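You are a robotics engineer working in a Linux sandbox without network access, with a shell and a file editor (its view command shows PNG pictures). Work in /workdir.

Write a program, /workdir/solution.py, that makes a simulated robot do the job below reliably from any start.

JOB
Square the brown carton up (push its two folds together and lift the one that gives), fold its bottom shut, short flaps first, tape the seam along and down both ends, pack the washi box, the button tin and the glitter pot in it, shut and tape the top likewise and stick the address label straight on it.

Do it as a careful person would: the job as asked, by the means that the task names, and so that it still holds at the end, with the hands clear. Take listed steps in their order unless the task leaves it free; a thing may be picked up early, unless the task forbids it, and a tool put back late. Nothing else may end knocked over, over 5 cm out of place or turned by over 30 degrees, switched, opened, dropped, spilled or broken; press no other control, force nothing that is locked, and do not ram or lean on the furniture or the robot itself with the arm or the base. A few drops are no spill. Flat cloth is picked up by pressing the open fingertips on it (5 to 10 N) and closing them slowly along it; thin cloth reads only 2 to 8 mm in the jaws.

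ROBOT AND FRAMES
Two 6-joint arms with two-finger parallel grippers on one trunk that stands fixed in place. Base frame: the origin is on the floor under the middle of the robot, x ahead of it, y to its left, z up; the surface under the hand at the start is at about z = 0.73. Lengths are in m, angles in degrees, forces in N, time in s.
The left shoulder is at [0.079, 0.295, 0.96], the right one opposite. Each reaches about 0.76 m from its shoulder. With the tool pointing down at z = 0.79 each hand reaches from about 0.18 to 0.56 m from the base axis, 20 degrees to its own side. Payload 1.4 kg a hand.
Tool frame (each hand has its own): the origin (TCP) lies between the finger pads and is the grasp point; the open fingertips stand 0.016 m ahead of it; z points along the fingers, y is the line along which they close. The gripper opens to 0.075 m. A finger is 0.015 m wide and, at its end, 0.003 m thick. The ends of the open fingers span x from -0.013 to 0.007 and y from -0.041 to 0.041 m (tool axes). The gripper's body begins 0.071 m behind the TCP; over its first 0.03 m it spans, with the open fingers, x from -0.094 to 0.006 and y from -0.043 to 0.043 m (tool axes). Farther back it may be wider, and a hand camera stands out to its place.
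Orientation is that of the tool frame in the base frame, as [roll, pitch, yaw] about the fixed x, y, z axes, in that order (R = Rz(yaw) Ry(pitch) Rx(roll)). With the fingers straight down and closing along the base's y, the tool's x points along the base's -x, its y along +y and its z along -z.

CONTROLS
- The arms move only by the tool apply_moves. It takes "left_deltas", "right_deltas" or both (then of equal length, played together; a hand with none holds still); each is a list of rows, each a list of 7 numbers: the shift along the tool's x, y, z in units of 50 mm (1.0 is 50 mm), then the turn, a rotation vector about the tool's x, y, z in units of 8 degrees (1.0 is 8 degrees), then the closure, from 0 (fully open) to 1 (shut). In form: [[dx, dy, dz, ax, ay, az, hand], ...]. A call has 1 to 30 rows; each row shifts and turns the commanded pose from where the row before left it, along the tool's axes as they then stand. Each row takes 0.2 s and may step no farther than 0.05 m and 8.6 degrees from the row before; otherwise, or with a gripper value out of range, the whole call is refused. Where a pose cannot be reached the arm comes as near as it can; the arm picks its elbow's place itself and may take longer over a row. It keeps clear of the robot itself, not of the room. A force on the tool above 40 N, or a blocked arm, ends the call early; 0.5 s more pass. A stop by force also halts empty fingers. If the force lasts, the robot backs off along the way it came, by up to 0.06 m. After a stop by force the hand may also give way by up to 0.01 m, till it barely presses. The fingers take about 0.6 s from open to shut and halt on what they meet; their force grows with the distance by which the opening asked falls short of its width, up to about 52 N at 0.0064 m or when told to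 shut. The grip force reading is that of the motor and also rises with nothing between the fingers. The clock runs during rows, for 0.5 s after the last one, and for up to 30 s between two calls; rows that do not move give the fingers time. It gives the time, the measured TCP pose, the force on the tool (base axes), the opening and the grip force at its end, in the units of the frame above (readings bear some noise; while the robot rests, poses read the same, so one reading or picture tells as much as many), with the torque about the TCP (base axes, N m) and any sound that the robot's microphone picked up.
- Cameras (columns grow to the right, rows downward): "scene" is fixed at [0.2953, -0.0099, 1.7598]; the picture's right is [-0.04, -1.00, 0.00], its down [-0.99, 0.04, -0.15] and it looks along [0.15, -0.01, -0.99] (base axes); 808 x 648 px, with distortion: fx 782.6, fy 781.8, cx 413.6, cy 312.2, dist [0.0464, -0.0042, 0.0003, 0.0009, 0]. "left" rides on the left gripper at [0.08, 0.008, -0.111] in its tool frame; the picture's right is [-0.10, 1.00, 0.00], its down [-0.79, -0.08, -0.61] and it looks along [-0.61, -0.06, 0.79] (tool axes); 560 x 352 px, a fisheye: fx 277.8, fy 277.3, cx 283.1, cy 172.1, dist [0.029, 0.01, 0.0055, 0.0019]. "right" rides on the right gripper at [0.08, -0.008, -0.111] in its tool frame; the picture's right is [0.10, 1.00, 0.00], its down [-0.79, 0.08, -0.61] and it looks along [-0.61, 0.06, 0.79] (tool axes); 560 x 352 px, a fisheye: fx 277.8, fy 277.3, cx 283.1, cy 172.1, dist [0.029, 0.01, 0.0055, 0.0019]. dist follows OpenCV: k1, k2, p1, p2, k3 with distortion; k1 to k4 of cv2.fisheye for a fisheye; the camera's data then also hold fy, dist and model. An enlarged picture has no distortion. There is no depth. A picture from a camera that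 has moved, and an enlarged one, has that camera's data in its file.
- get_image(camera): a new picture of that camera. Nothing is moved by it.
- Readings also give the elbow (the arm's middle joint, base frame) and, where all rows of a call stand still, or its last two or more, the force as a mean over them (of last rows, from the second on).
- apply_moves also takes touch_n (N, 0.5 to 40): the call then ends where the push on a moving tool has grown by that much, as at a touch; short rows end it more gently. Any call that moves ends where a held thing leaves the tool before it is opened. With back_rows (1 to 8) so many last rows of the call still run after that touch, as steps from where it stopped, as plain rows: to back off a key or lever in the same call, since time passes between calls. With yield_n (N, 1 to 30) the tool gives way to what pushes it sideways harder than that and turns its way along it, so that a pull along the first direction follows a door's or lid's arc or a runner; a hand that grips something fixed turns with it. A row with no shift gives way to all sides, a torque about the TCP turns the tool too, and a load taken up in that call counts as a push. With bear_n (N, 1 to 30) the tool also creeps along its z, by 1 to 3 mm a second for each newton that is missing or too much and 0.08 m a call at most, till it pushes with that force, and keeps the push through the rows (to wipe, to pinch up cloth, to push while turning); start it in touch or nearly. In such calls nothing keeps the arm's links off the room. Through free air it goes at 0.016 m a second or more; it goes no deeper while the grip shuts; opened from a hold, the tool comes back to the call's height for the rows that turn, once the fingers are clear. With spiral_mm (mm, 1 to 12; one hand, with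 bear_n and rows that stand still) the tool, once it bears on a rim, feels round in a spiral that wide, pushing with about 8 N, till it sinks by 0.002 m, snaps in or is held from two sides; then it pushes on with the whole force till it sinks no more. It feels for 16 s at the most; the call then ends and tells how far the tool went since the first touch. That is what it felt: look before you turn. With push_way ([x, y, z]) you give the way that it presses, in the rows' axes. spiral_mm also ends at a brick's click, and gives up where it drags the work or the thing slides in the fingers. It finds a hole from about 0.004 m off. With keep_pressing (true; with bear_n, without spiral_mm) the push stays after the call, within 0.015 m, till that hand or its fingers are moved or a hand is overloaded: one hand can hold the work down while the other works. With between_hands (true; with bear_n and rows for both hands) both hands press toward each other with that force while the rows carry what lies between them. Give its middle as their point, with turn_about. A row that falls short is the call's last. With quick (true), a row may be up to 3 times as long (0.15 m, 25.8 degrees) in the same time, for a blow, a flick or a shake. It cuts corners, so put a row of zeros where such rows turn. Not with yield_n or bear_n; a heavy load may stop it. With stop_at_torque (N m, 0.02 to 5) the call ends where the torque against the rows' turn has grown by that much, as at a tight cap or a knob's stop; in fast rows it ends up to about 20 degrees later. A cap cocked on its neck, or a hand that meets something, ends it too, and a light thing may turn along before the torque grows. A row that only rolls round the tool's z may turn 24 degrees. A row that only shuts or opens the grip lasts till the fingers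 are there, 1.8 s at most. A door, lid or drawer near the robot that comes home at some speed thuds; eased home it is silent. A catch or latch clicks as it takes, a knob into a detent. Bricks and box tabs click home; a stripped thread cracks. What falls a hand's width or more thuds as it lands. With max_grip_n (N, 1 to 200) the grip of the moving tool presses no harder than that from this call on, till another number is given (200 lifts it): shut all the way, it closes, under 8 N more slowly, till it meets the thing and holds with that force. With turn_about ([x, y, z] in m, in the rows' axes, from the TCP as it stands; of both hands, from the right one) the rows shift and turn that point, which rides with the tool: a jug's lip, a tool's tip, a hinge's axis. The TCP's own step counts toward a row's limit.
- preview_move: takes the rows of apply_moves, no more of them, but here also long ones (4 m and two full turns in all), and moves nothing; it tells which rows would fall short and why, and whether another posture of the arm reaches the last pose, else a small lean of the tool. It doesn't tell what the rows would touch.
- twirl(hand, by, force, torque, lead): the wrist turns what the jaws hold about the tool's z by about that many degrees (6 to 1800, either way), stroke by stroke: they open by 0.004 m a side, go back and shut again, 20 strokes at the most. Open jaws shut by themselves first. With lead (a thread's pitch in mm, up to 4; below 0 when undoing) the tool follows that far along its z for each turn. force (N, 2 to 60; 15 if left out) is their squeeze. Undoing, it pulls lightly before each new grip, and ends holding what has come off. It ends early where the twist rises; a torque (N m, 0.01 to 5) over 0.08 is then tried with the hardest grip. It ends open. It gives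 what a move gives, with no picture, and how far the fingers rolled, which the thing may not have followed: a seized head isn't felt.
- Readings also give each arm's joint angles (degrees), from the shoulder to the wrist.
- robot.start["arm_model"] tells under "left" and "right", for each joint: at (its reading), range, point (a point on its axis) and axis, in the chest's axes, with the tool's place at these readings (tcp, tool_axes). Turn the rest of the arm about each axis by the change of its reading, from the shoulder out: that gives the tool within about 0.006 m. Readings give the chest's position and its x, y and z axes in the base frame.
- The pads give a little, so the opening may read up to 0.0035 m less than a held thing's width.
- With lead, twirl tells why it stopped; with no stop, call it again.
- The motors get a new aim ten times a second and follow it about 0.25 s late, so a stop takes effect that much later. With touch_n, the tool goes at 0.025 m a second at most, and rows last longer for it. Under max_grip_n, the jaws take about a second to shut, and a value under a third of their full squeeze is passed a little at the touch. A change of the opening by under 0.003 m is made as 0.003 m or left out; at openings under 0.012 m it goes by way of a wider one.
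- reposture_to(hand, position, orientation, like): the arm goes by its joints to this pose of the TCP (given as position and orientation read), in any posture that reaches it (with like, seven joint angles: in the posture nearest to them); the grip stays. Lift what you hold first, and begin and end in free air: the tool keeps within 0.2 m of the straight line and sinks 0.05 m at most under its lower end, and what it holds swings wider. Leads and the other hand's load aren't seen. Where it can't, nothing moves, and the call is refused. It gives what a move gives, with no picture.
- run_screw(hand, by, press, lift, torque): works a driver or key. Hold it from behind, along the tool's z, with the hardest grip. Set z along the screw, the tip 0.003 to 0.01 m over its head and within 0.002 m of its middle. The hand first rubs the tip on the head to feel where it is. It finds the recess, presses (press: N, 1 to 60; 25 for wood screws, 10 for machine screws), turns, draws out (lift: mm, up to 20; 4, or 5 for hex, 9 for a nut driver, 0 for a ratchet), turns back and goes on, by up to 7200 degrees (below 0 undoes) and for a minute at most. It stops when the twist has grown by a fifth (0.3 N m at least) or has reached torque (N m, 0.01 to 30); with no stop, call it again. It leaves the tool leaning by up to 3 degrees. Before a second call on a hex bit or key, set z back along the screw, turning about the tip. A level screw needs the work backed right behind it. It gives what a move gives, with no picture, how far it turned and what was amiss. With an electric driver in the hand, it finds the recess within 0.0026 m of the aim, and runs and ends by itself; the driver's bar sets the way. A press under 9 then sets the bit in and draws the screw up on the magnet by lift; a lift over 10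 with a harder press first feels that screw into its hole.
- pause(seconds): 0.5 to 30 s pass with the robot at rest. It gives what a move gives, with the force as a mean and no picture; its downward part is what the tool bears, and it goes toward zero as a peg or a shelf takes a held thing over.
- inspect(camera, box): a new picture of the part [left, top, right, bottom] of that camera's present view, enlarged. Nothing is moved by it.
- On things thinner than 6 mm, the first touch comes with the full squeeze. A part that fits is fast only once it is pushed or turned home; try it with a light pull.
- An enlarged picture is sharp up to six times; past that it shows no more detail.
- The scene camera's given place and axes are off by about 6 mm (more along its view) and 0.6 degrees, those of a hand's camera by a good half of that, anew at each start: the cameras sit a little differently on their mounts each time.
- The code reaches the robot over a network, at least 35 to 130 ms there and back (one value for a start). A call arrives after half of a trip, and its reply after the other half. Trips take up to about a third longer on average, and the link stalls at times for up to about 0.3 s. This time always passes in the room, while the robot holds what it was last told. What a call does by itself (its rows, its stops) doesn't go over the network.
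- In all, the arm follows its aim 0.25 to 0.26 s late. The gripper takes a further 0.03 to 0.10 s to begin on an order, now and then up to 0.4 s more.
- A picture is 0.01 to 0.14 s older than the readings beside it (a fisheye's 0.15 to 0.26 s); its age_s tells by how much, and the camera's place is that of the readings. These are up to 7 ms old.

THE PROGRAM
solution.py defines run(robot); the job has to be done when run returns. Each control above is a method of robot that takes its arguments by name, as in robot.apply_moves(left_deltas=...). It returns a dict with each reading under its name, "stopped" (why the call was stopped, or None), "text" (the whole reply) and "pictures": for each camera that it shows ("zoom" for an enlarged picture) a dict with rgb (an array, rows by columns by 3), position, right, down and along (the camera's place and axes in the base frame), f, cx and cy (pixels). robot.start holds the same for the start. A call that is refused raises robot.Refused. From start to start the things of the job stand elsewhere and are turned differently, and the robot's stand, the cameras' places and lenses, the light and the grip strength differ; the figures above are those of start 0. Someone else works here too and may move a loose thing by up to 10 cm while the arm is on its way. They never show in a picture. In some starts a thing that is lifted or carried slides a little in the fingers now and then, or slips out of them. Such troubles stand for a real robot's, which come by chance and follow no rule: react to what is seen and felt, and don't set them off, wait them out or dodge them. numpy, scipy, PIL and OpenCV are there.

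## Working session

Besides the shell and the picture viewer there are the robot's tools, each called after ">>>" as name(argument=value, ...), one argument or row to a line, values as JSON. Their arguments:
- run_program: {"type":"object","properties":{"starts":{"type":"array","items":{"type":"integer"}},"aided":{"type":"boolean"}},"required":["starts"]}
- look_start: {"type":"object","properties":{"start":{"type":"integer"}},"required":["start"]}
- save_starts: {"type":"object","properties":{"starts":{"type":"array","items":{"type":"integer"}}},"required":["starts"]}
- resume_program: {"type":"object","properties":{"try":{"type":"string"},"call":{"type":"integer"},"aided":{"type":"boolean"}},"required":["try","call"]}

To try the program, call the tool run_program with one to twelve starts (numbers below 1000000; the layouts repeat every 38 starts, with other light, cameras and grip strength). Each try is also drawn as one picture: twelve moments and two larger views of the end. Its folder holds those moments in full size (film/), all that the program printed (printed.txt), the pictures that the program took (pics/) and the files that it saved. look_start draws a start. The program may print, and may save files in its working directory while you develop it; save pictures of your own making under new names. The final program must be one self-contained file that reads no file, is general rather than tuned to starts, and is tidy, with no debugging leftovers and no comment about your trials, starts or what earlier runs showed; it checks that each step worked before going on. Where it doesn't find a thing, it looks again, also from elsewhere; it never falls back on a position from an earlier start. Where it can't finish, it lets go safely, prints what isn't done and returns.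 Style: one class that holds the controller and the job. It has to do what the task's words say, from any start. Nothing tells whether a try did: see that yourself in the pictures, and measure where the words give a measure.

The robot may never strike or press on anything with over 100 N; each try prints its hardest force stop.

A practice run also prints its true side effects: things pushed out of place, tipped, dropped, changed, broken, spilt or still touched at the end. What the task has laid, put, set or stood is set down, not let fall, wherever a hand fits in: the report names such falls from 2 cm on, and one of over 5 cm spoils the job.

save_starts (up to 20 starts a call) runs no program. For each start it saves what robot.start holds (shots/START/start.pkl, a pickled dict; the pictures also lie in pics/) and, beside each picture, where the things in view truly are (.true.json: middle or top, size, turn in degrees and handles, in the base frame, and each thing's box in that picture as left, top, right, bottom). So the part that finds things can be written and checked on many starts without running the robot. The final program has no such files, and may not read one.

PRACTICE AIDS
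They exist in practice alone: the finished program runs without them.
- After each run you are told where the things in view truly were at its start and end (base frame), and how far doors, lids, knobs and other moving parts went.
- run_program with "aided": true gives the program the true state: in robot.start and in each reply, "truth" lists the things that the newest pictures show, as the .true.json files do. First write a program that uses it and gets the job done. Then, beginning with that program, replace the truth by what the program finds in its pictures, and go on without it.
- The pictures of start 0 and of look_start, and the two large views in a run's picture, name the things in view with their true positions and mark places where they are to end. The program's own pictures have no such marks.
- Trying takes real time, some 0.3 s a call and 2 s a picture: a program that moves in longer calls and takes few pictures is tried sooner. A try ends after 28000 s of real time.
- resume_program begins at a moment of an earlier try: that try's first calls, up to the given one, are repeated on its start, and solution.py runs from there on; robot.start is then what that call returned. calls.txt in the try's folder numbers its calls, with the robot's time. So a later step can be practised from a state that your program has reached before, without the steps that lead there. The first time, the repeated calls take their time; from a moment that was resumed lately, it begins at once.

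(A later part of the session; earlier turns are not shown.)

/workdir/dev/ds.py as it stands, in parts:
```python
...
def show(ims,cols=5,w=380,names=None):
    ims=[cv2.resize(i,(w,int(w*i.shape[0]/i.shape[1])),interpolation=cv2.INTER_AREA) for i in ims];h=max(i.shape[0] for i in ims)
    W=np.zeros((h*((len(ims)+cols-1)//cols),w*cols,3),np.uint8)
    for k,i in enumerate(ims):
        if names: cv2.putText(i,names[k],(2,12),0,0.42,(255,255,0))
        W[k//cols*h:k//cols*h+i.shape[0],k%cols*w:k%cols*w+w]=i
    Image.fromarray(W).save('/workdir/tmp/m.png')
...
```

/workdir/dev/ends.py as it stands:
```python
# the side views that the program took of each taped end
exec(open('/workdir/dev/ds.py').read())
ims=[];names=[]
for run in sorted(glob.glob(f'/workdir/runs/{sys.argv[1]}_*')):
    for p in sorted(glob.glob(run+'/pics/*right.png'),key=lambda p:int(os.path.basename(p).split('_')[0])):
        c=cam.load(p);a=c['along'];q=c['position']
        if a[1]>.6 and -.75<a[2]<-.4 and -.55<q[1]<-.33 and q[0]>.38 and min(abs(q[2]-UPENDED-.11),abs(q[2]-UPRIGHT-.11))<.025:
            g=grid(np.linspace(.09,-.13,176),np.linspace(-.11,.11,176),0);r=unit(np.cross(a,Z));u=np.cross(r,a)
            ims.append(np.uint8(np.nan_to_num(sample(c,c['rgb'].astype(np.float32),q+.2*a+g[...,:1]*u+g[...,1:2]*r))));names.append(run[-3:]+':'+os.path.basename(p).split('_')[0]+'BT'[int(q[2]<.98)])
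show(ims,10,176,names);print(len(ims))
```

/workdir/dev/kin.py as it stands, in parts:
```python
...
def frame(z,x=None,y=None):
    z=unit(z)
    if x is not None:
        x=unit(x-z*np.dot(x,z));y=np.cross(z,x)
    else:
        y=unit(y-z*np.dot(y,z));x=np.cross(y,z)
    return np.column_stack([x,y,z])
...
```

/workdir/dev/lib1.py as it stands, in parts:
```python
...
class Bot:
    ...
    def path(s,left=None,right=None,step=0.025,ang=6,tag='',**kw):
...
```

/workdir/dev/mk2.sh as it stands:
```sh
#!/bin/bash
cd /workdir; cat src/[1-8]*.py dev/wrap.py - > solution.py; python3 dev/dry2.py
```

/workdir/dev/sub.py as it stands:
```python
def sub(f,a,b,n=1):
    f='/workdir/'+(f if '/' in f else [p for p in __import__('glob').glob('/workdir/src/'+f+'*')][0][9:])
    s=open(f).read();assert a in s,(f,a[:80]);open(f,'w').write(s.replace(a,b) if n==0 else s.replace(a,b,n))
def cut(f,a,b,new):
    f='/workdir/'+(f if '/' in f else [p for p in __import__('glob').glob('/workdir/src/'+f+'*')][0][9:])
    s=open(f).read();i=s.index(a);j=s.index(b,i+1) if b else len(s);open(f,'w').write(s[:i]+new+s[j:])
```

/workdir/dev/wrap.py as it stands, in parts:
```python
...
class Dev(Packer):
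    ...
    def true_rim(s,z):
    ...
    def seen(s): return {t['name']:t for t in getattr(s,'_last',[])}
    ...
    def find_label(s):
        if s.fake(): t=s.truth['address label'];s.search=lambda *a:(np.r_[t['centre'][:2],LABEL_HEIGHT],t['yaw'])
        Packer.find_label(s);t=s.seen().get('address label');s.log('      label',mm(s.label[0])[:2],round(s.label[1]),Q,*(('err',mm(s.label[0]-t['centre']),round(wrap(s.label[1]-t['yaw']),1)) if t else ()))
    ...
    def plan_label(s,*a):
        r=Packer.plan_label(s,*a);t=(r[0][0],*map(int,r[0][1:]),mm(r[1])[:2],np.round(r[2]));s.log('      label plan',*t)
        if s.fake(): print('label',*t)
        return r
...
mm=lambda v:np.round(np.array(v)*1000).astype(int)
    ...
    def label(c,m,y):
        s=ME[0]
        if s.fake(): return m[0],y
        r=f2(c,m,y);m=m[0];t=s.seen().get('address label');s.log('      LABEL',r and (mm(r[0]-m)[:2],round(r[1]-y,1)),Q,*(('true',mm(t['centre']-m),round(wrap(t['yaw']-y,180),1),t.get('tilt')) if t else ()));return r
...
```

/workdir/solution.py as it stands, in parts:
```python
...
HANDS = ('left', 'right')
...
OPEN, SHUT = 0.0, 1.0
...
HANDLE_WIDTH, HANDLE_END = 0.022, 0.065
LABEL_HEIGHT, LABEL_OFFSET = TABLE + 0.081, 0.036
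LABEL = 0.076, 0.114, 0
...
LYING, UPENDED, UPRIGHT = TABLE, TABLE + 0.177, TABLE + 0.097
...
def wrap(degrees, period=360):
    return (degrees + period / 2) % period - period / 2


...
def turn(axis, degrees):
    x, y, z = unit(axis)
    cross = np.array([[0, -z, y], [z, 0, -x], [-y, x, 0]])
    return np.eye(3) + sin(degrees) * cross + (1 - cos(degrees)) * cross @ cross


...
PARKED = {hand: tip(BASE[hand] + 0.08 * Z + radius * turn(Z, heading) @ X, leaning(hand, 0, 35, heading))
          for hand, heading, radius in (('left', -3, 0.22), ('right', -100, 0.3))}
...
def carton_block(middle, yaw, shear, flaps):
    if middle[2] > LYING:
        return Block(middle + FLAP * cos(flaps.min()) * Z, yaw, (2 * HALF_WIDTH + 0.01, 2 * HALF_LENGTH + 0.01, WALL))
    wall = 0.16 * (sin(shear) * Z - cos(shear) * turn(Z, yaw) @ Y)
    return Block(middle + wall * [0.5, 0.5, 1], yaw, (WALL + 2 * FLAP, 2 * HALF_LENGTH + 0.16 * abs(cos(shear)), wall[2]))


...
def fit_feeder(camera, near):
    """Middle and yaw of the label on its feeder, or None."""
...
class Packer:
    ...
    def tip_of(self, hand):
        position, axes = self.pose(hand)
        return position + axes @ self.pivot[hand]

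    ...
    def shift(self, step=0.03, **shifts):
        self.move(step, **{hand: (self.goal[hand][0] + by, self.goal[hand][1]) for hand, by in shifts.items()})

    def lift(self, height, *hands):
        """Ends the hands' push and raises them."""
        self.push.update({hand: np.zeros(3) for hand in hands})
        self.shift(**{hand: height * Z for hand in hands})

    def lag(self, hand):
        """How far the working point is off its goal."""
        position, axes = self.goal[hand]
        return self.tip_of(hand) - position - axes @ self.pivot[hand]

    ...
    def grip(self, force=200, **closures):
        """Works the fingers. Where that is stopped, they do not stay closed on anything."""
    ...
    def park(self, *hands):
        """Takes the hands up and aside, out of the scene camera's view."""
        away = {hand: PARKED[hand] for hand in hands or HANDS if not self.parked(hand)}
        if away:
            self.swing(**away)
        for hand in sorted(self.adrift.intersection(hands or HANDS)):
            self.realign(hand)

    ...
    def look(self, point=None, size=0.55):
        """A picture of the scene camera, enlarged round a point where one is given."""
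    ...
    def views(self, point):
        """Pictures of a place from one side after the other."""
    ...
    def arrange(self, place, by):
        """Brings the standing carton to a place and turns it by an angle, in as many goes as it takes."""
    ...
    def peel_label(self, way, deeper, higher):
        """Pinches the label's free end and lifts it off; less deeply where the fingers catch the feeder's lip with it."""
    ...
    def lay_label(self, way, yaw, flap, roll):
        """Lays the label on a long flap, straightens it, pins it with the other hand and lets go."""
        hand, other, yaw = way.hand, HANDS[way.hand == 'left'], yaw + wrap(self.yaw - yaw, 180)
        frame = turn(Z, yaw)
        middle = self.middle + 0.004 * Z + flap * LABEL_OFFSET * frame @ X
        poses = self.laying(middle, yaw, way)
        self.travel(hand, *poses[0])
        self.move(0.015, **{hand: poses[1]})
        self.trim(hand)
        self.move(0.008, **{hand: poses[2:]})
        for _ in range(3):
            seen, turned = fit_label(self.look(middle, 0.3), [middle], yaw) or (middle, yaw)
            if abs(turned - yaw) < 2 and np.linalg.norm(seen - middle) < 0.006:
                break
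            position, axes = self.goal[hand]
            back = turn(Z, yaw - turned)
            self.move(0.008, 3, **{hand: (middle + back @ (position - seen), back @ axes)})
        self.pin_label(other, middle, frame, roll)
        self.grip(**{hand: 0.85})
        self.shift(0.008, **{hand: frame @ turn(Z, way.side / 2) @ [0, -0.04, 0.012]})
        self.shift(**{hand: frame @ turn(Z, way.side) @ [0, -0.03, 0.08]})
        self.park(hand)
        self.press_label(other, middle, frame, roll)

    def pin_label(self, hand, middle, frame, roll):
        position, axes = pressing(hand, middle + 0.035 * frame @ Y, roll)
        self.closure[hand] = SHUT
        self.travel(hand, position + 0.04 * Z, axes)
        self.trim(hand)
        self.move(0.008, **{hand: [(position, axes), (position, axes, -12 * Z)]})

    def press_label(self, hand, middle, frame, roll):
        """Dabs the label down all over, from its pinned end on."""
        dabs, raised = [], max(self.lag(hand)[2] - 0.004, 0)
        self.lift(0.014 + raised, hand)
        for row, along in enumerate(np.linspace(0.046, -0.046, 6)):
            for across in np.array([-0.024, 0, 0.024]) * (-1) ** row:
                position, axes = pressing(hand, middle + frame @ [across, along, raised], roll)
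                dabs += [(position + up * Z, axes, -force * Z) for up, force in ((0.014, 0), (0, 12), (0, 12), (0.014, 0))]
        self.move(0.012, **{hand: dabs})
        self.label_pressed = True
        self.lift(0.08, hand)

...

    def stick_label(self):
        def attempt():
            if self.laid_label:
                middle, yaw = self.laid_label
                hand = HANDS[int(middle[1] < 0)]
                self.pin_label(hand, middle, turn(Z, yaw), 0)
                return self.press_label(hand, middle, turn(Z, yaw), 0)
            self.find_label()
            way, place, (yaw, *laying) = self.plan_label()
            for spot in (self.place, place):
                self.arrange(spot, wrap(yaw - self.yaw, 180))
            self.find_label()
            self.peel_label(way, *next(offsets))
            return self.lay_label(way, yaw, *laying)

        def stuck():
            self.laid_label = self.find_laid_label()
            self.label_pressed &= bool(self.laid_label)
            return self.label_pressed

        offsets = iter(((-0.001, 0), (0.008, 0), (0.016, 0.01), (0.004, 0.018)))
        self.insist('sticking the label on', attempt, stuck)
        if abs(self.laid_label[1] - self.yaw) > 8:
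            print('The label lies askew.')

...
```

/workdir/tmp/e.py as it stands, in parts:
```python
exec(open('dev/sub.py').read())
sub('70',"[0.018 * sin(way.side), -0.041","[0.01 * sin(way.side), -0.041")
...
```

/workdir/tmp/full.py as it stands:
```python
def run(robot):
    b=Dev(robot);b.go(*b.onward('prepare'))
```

View /workdir/tmp/m.png

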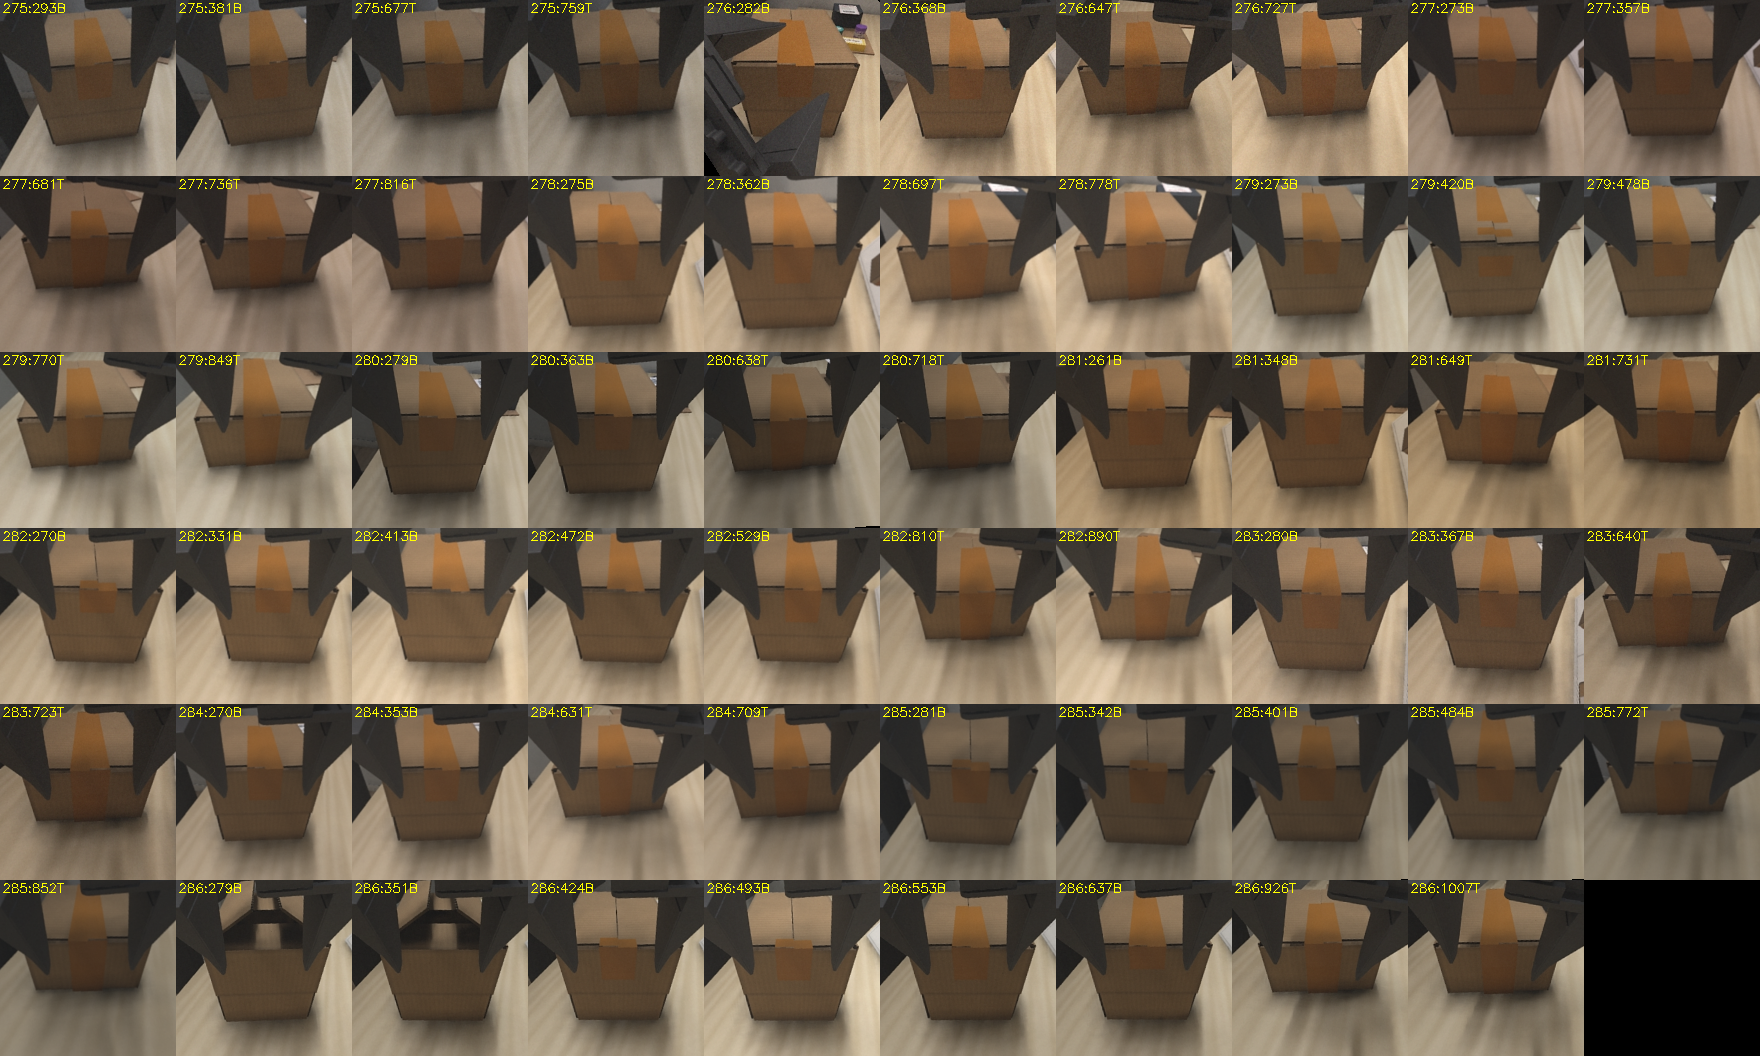

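```bash
cd /workdir && tail -62 runs/161_start279/calls.txt | tr '\n' ';' | sed 's/ s apply_moves//g'; python3 - <<'E'
exec(open('/workdir/dev/ds.py').read())
P=[p for p in sorted(glob.glob('runs/161_start279/pics/*.png'),key=lambda p:int(os.path.basename(p).split('_')[0])) if int(os.path.basename(p).split('_')[0])>850]
P+=sorted(glob.glob('runs/161_start279/film/*'))[-1:]
show([np.array(Image.open(p))[...,:3].copy() for p in P],4,420,[os.path.basename(p) for p in P])
E
```

```text
836 1474.9;837 1481.3;838 1482.4;839 1486.2;840 1486.2 s inspect;841 1486.9 s inspect;842 1487.6 s inspect;843 1494.1;844 1495.2 s pause;845 1495.2 s get_image;846 1501.7;847 1507.9;848 1509.0 s pause;849 1509.0 s get_image;850 1515.5;851 1522.2;852 1522.9;853 1524.0 s pause;854 1524.0 s get_image;855 1530.7;856 1531.4;857 1531.5 s inspect;858 1535.2;859 1536.3 s pause;860 1536.3 s get_image;861 1539.9;862 1543.8;863 1544.8 s pause;864 1544.9 s get_image;865 1548.7;866 1551.8;867 1552.8 s pause;868 1552.9 s get_image;869 1555.9;870 1556.0 s inspect;871 1562.6;872 1563.7 s pause;873 1563.7 s get_image;874 1570.2;875 1576.3;876 1577.3 s pause;877 1577.4 s get_image;878 1583.4;879 1590.2;880 1590.9;881 1591.9 s pause;882 1592.0 s get_image;883 1598.7;884 1599.4;885 1599.5 s inspect;886 1603.5;887 1604.6 s pause;888 1604.6 s get_image;889 1608.4;890 1612.5;891 1613.5 s pause;892 1613.6 s get_image;893 1617.5;894 1620.8;895 1621.9 s pause;896 1621.9 s get_image;897 1625.1;
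```

View /workdir/tmp/m.png

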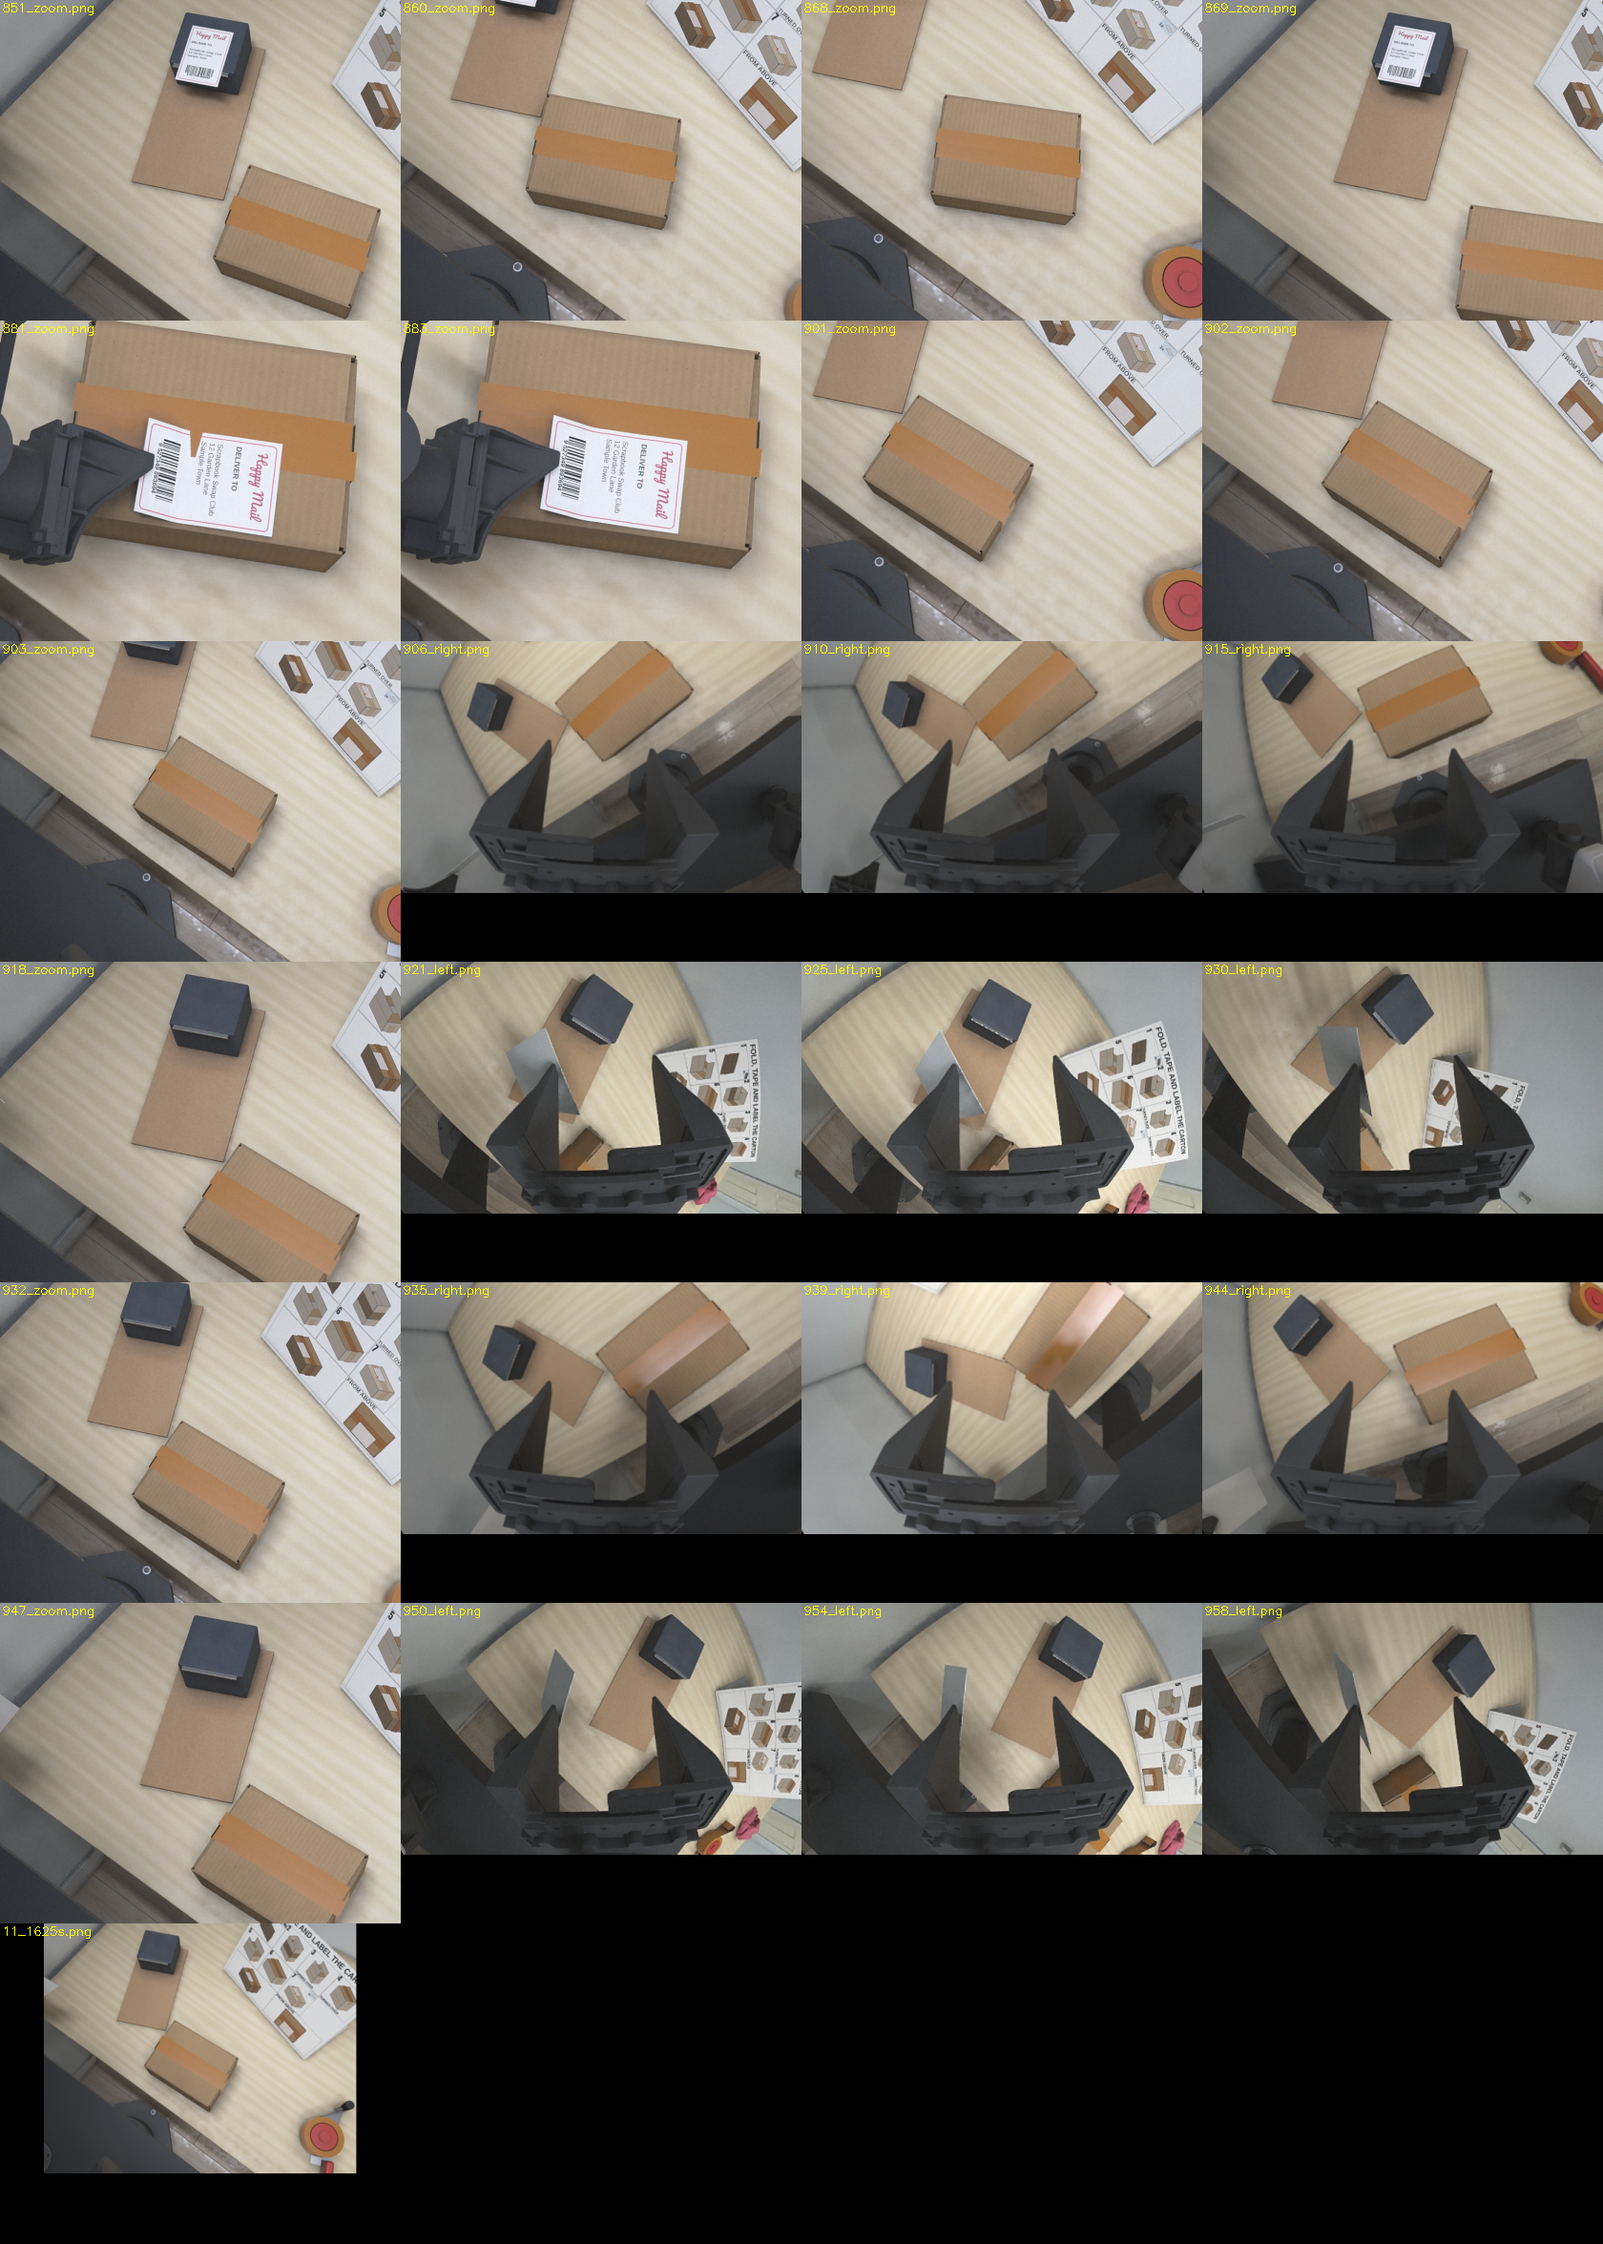

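```bash
cd /workdir && for r in runs/15[89]_*; do b=$(basename $r); dev/lg2 $b 1 3000 | grep -v "^wall" | grep -A3 "pin_label:mo" | tail -4 | sed -n '1p;3p' | sed 's/ o .*//; s/^[0-9]* [0-9]* //; s/_label//' | tr '\n' ' ' | sed "s/^/${b:9} /"; echo; done | grep .; sed -n 812,842p runs/161_start279/calls.txt | tr '\n' ';' | sed 's/ s apply_moves//g'; dev/mk2.sh < tmp/full.py | tail -1
```

```text
254 pin:mo r [422 -203 828] e [-4 -4 -7] [-1 1 0] F [0 1 6] lay:sh l [377 -89 854] e [1 1 -2] [0 0 1] F [2 -3 -3] 
256 pin:mo l [432 -296 833] e [2 -5 -2] [-2 -1 0] F [-2 4 9] lay:sh r [400 -412 856] e [2 -3 0] [-1 -1 -1] F [1 2 -3] 
257 pin:mo r [492 -216 831] e [-1 1 -4] [0 1 0] F [-1 -1 15] lay:sh l [450 -107 852] e [2 1 -4] [0 1 1] F [4 -3 -2] 
258 pin:mo r [420 -180 830] e [-3 -2 -5] [-1 1 -1] F [-3 0 9] lay:sh l [399 -51 855] e [0 1 -1] [0 0 1] F [0 -4 -2] 
259 pin:mo r [515 -241 830] e [-3 -2 -5] [0 1 0] F [-2 0 12] lay:sh l [478 -131 851] e [3 1 -5] [0 1 1] F [5 -4 -3] 
260 pin:mo r [483 -189 828] e [-3 -1 -7] [0 1 0] F [-3 1 11] lay:sh l [438 -82 853] e [1 1 -3] [0 0 1] F [3 -2 -3] 
261 pin:mo r [430 -185 828] e [-2 -3 -7] [-1 1 0] F [2 1 10] lay:sh l [400 -66 853] e [-1 2 -3] [0 0 0] F [2 -3 -3] 
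262 pin:mo l [428 -318 856] e [11 -14 21] [-6 -3 0] F [-2 2 13] lay:sh r [424 -427 854] e [3 -2 -2] [-1 -1 -1] F [2 2 -4] 
263 pin:mo l [397 -244 836] e [-1 0 1] [0 0 0] F [-2 2 18] lay:sh r [434 -356 856] e [3 -1 0] [0 -1 0] F [1 2 -3] 
264 pin:mo r [394 -196 831] e [-2 0 -4] [0 1 0] F [-1 0 11] lay:sh l [343 -91 855] e [-1 0 -1] [1 0 0] F [1 -3 -2] 
255 pin:mo r [397 -234 827] e [-4 -5 -8] [-1 1 0] F [2 0 10] lay:sh l [378 -116 860] e [4 1 4] [-1 0 1] F [1 -2 -4] 
262 pin:mo l [425 -323 857] e [12 -17 22] [-6 -3 0] F [2 -2 13] lay:sh r [422 -423 854] e [1 0 -2] [-1 -1 0] F [1 2 -4] 
265 pin:mo r [391 -197 829] e [-4 -2 -6] [-1 1 0] F [0 -1 12] lay:sh l [321 -93 855] e [-1 -2 -1] [0 -1 -1] F [1 -3 -2] 
266 pin:mo r [426 -194 830] e [-2 -3 -5] [-1 1 0] F [-1 0 11] lay:sh l [381 -96 854] e [-1 0 -2] [0 0 0] F [2 -3 -3] 
268 pin:mo r [455 -299 828] e [-4 -1 -7] [-1 1 0] F [-2 0 10] lay:sh l [403 -194 852] e [-2 -1 -4] [0 0 -1] F [3 -4 -2] 
269 pin:mo r [454 -246 827] e [-2 -4 -8] [-1 1 -1] F [-4 0 6] lay:sh l [400 -137 852] e [-1 0 -4] [0 1 0] F [3 -4 -2] 
270 pin:mo l [418 -347 819] e [-1 3 -16] [1 0 0] F [1 -3 8] lay:sh r [418 -483 853] e [4 -4 -3] [-2 0 -1] F [1 0 -3] 
271 pin:mo r [416 -297 831] e [-3 -2 -4] [-1 1 0] F [0 0 10] lay:sh l [380 -190 851] e [-1 0 -5] [0 0 0] F [2 -4 -2] 
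272 pin:mo l [531 -264 858] e [7 -15 23] [-6 -3 -1] F [-4 6 17] lay:sh r [438 -323 856] e [3 -2 0] [0 -1 0] F [4 0 -2] 
273 pin:mo l [462 -264 827] e [-1 1 -8] [0 0 0] F [-3 6 12] lay:sh r [379 -342 855] e [2 -1 -1] [-1 -1 -1] F [2 1 -4] 
274 pin:mo r [452 -198 829] e [-3 -1 -6] [-1 1 0] F [1 0 8] lay:sh l [387 -91 855] e [-2 -2 -1] [0 0 -1] F [2 -3 -2] 
812 1417.9;813 1418.7;814 1420.2;815 1421.2;816 1424.5;817 1427.3;818 1428.7;819 1429.5;820 1431.8;821 1431.8 s inspect;822 1432.6;823 1432.7 s inspect;824 1436.4;825 1437.2;826 1437.9;827 1439.8;828 1440.8;829 1442.5;830 1443.7;831 1447.9;832 1448.6;833 1455.3;834 1461.8;835 1468.4;836 1474.9;837 1481.3;838 1482.4;839 1486.2;840 1486.2 s inspect;841 1486.9 s inspect;842 1487.6 s inspect;dry ok 462 calls 887 s
```

```bash
cd /workdir && S=13 python3 dev/dry2.py | grep label; cat > tmp/pin.py <<'E'
def run(robot):
    b=Dev(robot);b.closure.update(left=SHUT,right=SHUT)
    b.aim['right']=b.goal['right']=PARKED['right']
    c=b.look();b.eye=dict(c,rgb=None,tints=None,size=np.array(c['rgb'].shape[1::-1]))
    b.middle,b.yaw=b.true_rim(UPRIGHT+.004);b.level=UPRIGHT;b.things['carton']=carton_block(b.middle,b.yaw,90,np.full(4,90))
    yaw=b.yaw+180;frame=turn(Z,yaw);middle=b.middle+.004*Z+.036*frame@X
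    def say(w):
        b.look(middle,.35);T=b.seen()
        print(w,*[(mm(b.tip_of(h)).tolist(),np.round(b.now[h+'_contact_force']).tolist()) for h in HANDS],*[(n[:7],mm(T[n].get('centre',T[n].get('top'))).tolist(),T[n]['yaw'],T[n].get('tilt',0)) for n in('address label','brown carton') if n in T])
    say('start')
    b.pin_label('right',middle,frame,70);say('pin')
    b.grip(left=.85);say('open')
    b.shift(0.008,left=frame@[0,-.04,.012]);say('back')
    b.shift(left=frame@[0,-.03,.08]);say('up')
E
cat src/[1-8]*.py dev/wrap.py tmp/pin.py > solution.py; python3 -c "import solution"
```

```text
label left 0 0 20 -1 [ 435 -250] [205.   1.  70.]
```

>>> resume_program(
  try="161_start279",
  call=823,
  aided=true,
)

```text
start 279: the program ran to its end; ended at 1444 s after 13 calls; force stops 0; side effects: swap label is still touched; picture: runs/162_start279/film.png
truly, at the start (base frame, m): brown carton middle [0.43, -0.195, 0.732], turned -97.0 degrees; washi box middle [0.442, 0.074, 0.75], turned -70.0 degrees; brown carton inside top [0.388, -0.189, 0.813], turned -97.0 degrees; button tin middle [0.503, 0.149, 0.752], turned -57.0 degrees; glitter pot middle [0.538, 0.066, 0.761], turned -67.0 degrees; address label middle [0.628, 0.153, 0.811], turned -67.0 degrees; brown carton left bottom flap middle [0.349, -0.154, 0.738], turned to 0.0 degrees (shut 90.0, open 0.0); brown carton front bottom flap middle [0.342, -0.184, 0.732], turned to 0.0 degrees (shut 90.0, open 0.0); brown carton left wall middle [0.434, -0.165, 0.738], turned to 2.0 degrees (shut 90.0, open 0.0); brown carton left top flap middle [0.518, -0.175, 0.738], turned to 0.0 degrees (shut 90.0, open 0.0); brown carton back bottom flap middle [0.322, -0.342, 0.741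], turned to 0.0 degrees (shut 90.0, open 0.0); brown carton front top flap middle [0.518, -0.206, 0.732], turned to 0.0 degrees (shut 90.0, open 0.0); brown carton back wall middle [0.41, -0.353, 0.741], turned to 178.0 degrees (shut 90.0, open 0.0); brown carton back top flap middle [0.499, -0.364, 0.741], turned to 0.0 degrees (shut 90.0, open 0.0); card mat middle [0.562, 0.125, 0.733], turned -67.0 degrees; label feeder middle [0.652, 0.163, 0.773], turned -67.0 degrees
truly, at the end (base frame, m): brown carton middle [0.51, -0.209, 0.78], turned -63.0 degrees; washi box middle [0.443, -0.207, 0.751], turned -63.0 degrees; brown carton inside top [0.438, -0.246, 0.738], turned -63.0 degrees; button tin middle [0.494, -0.307, 0.753], turned -57.0 degrees; glitter pot middle [0.407, -0.266, 0.759], turned -100.0 degrees; address label middle [0.404, -0.266, 0.83], turned -153.0 degrees; brown carton back top flap middle [0.404, -0.27, 0.828], turned to 90.2 degrees (shut 90.0, open 0.0); brown carton back wall middle [0.367, -0.288, 0.78], turned to 92.2 degrees (shut 90.0, open 0.0); brown carton front top flap middle [0.474, -0.227, 0.828], turned to 90.2 degrees (shut 90.0, open 0.0); brown carton right wall middle [0.49, -0.348, 0.78], turned to 87.8 degrees (shut 90.0, open 0.0); brown carton left top flap middle [0.408, -0.185, 0.824], turned to 89.9 degrees (shut 90.0, open 0.0); brown carton back bottom flap middle [0.404, -0.27, 0.732], turned to 90.0 degrees (shut 90.0, open 0.0); brown carton front bottom flap middle [0.474, -0.227, 0.732], turned to 90.0 degrees (shut 90.0, open 0.0); brown carton left bottom flap middle [0.408, -0.185, 0.735], turned to 89.7 degrees (shut 90.0, open 0.0); brown carton left wall middle [0.388, -0.149, 0.78], turned to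 87.8 degrees (shut 90.0, open 0.0); red tape gun middle [0.406, -0.608, 0.759], turned 21.0 degrees
truly, parts that move: brown carton left bottom flap turns from 90 (shut) to 0 (open) degrees: 0 at the start, 0 to 163.2 on the way, 89.7 at the end; brown carton front bottom flap turns from 90 (shut) to 0 (open) degrees: 0 at the start, -4 to 90.6 on the way, 90 at the end; brown carton left wall turns from 90 (shut) to 0 (open) degrees: 2 at the start, 2 to 135 on the way, 87.8 at the end; brown carton left top flap turns from 90 (shut) to 0 (open) degrees: 0 at the start, 0 to 112.6 on the way, 89.9 at the end; brown carton back bottom flap turns from 90 (shut) to 0 (open) degrees: 0 at the start, -20.7 to 90.4 on the way, 90 at the end; brown carton front top flap turns from 90 (shut) to 0 (open) degrees: 0 at the start, -1.5 to 90.3 on the way, 90.2 at the end; brown carton back wall turns from 90 (shut) to 0 (open) degrees: 178 at the start, 45 to 178 on the way, 92.2 at the end; brown carton back top flap turns from 90 (shut) to 0 (open) degrees: 0 at the start, -9.5 to 90.3 on the way, 90.2 at the end
start ([390, -231, 851], [-2.0, 6.0, 2.0]) ([6, -593, 1041], [0.0, -1.0, -0.0]) ('address', [404, -269, 841], -153.0, 4) ('brown c', [510, -209, 780], -63.0, 90)
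pin ([390, -230, 850], [-2.0, 4.0, 2.0]) ([416, -300, 828], [-3.0, 0.0, 1.0]) ('address', [405, -269, 841], -153.0, 5) ('brown c', [510, -209, 780], -63.0, 90)
open ([391, -230, 849], [-2.0, 4.0, 2.0]) ([416, -300, 827], [-1.0, 1.0, 1.0]) ('address', [404, -267, 839], -153.0, 9) ('brown c', [510, -209, 780], -63.0, 90)
back ([371, -192, 852], [3.0, -4.0, -4.0]) ([416, -301, 827], [-1.0, 0.0, 0.0]) ('address', [404, -266, 830], -153.0, 0) ('brown c', [510, -209, 780], -63.0, 90)
up ([360, -172, 944], [2.0, -2.0, -0.0]) ([416, -301, 827], [-2.0, -0.0, 2.0]) ('address', [404, -266, 830], -153.0, 0) ('brown c', [510, -209, 780], -63.0, 90)
```

```bash
cd /workdir && export OMP_NUM_THREADS=1 && python3 - <<'E'
exec(open('dev/sub.py').read())
sub('10',"TABLE + 0.081, 0.036","TABLE + 0.081, 0.031")
sub('70',"""        self.move(0.008, **{hand: [(position, axes), (position, axes, -12 * Z)]})
""","""        self.move(0.008, **{hand: [(position, axes), (position, axes, -12 * Z)]})
        for _ in range(10):
            if self.now[hand + '_contact_force'][2] < 12:
                self.shift(**{hand: -0.002 * Z})
        return self.tip_of(hand)[2] - middle[2]
""")
sub('70',"""    def pin_label(self, hand, middle, frame, roll):
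""","""    def pin_label(self, hand, middle, frame, roll):
        \"\"\"Presses on the label's far half. Returns how much higher than expected the fingertips are felt to bear.\"\"\"
""")
sub('70',"""    def press_label(self, hand, middle, frame, roll):
        \"\"\"Dabs the label down all over, from its pinned end on.\"\"\"
        dabs, raised = [], max(self.lag(hand)[2] - 0.004, 0)
        self.lift(0.014 + raised, hand)
""","""    def press_label(self, hand, middle, frame, roll, felt):
        \"\"\"Dabs the label down all over, from its pinned end on.\"\"\"
        dabs, raised = [], felt - np.clip(felt, -0.001, 0.004)
        self.lift(0.014 + self.lag(hand)[2], hand)
""")
sub('70',"        self.pin_label(other, middle, frame, roll)","        felt = self.pin_label(other, middle, frame, roll)")
sub('70',"self.press_label(other, middle, frame, roll)","self.press_label(other, middle, frame, roll, felt)")
cut('70',"    def stick_label(self):","        def stuck():",'''    def stick_label(self):
        """Sticks the label on. One that is neither on the carton nor on the feeder after a go still clings to the finger."""
        def attempt():
            if self.laid_label:
                middle, yaw = self.laid_label
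                spot = HANDS[int(middle[1] < 0)], middle, turn(Z, yaw), 0
                return self.press_label(*spot, self.pin_label(*spot))
            if plan and not any(fit_feeder(camera, self.label[0]) for camera in self.views(self.label[0])):
                self.grip(**{plan[0].hand: SHUT})
                return self.lay_label(*plan)
            self.find_label()
            way, place, (yaw, *laying) = self.plan_label()
            for spot in (self.place, place):
                self.arrange(spot, wrap(yaw - self.yaw, 180))
            self.find_label()
            plan[:] = way, yaw, *laying
            self.peel_label(way, *next(offsets))
            return self.lay_label(*plan)

''')
sub('70',"        offsets = iter(((-0.001, 0)","        plan, offsets = [], iter(((-0.001, 0)")
E
cat > tmp/pin.py <<'E'
def run(robot):
    b=Dev(robot);b.closure.update(left=SHUT,right=SHUT)
    b.aim['right']=b.goal['right']=PARKED['right']
    c=b.look();b.eye=dict(c,rgb=None,tints=None,size=np.array(c['rgb'].shape[1::-1]))
    b.middle,b.yaw=b.true_rim(UPRIGHT+.004);b.level=UPRIGHT;b.things['carton']=carton_block(b.middle,b.yaw,90,np.full(4,90))
    yaw=b.yaw+180;frame=turn(Z,yaw);middle=b.middle+.004*Z+.036*frame@X
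    felt=b.pin_label('right',middle,frame,70);print(felt,b.now['right_contact_force'])
    b.grip(left=.85)
    b.shift(0.008,left=frame@[0,-.04,.012])
    b.shift(left=frame@[0,-.03,.08]);b.park('left')
    move=b.move
    def slow(step=.03,degrees=7,**w):
        if isinstance(w['right'],list) and len(w['right'])>20:
            D=w['right']
            for k in range(0,len(D),4): move(step,right=D[k:k+3]);print(round(b.now['right_contact_force'][2]),end=' ');move(step,right=D[k+3])
        else: move(step,degrees,**w)
    b.move=slow;b.press_label('right',middle,frame,70,felt)
E
cat src/[1-8]*.py dev/wrap.py tmp/pin.py > solution.py; python3 -c "import solution"
```

```text
(no output)
```

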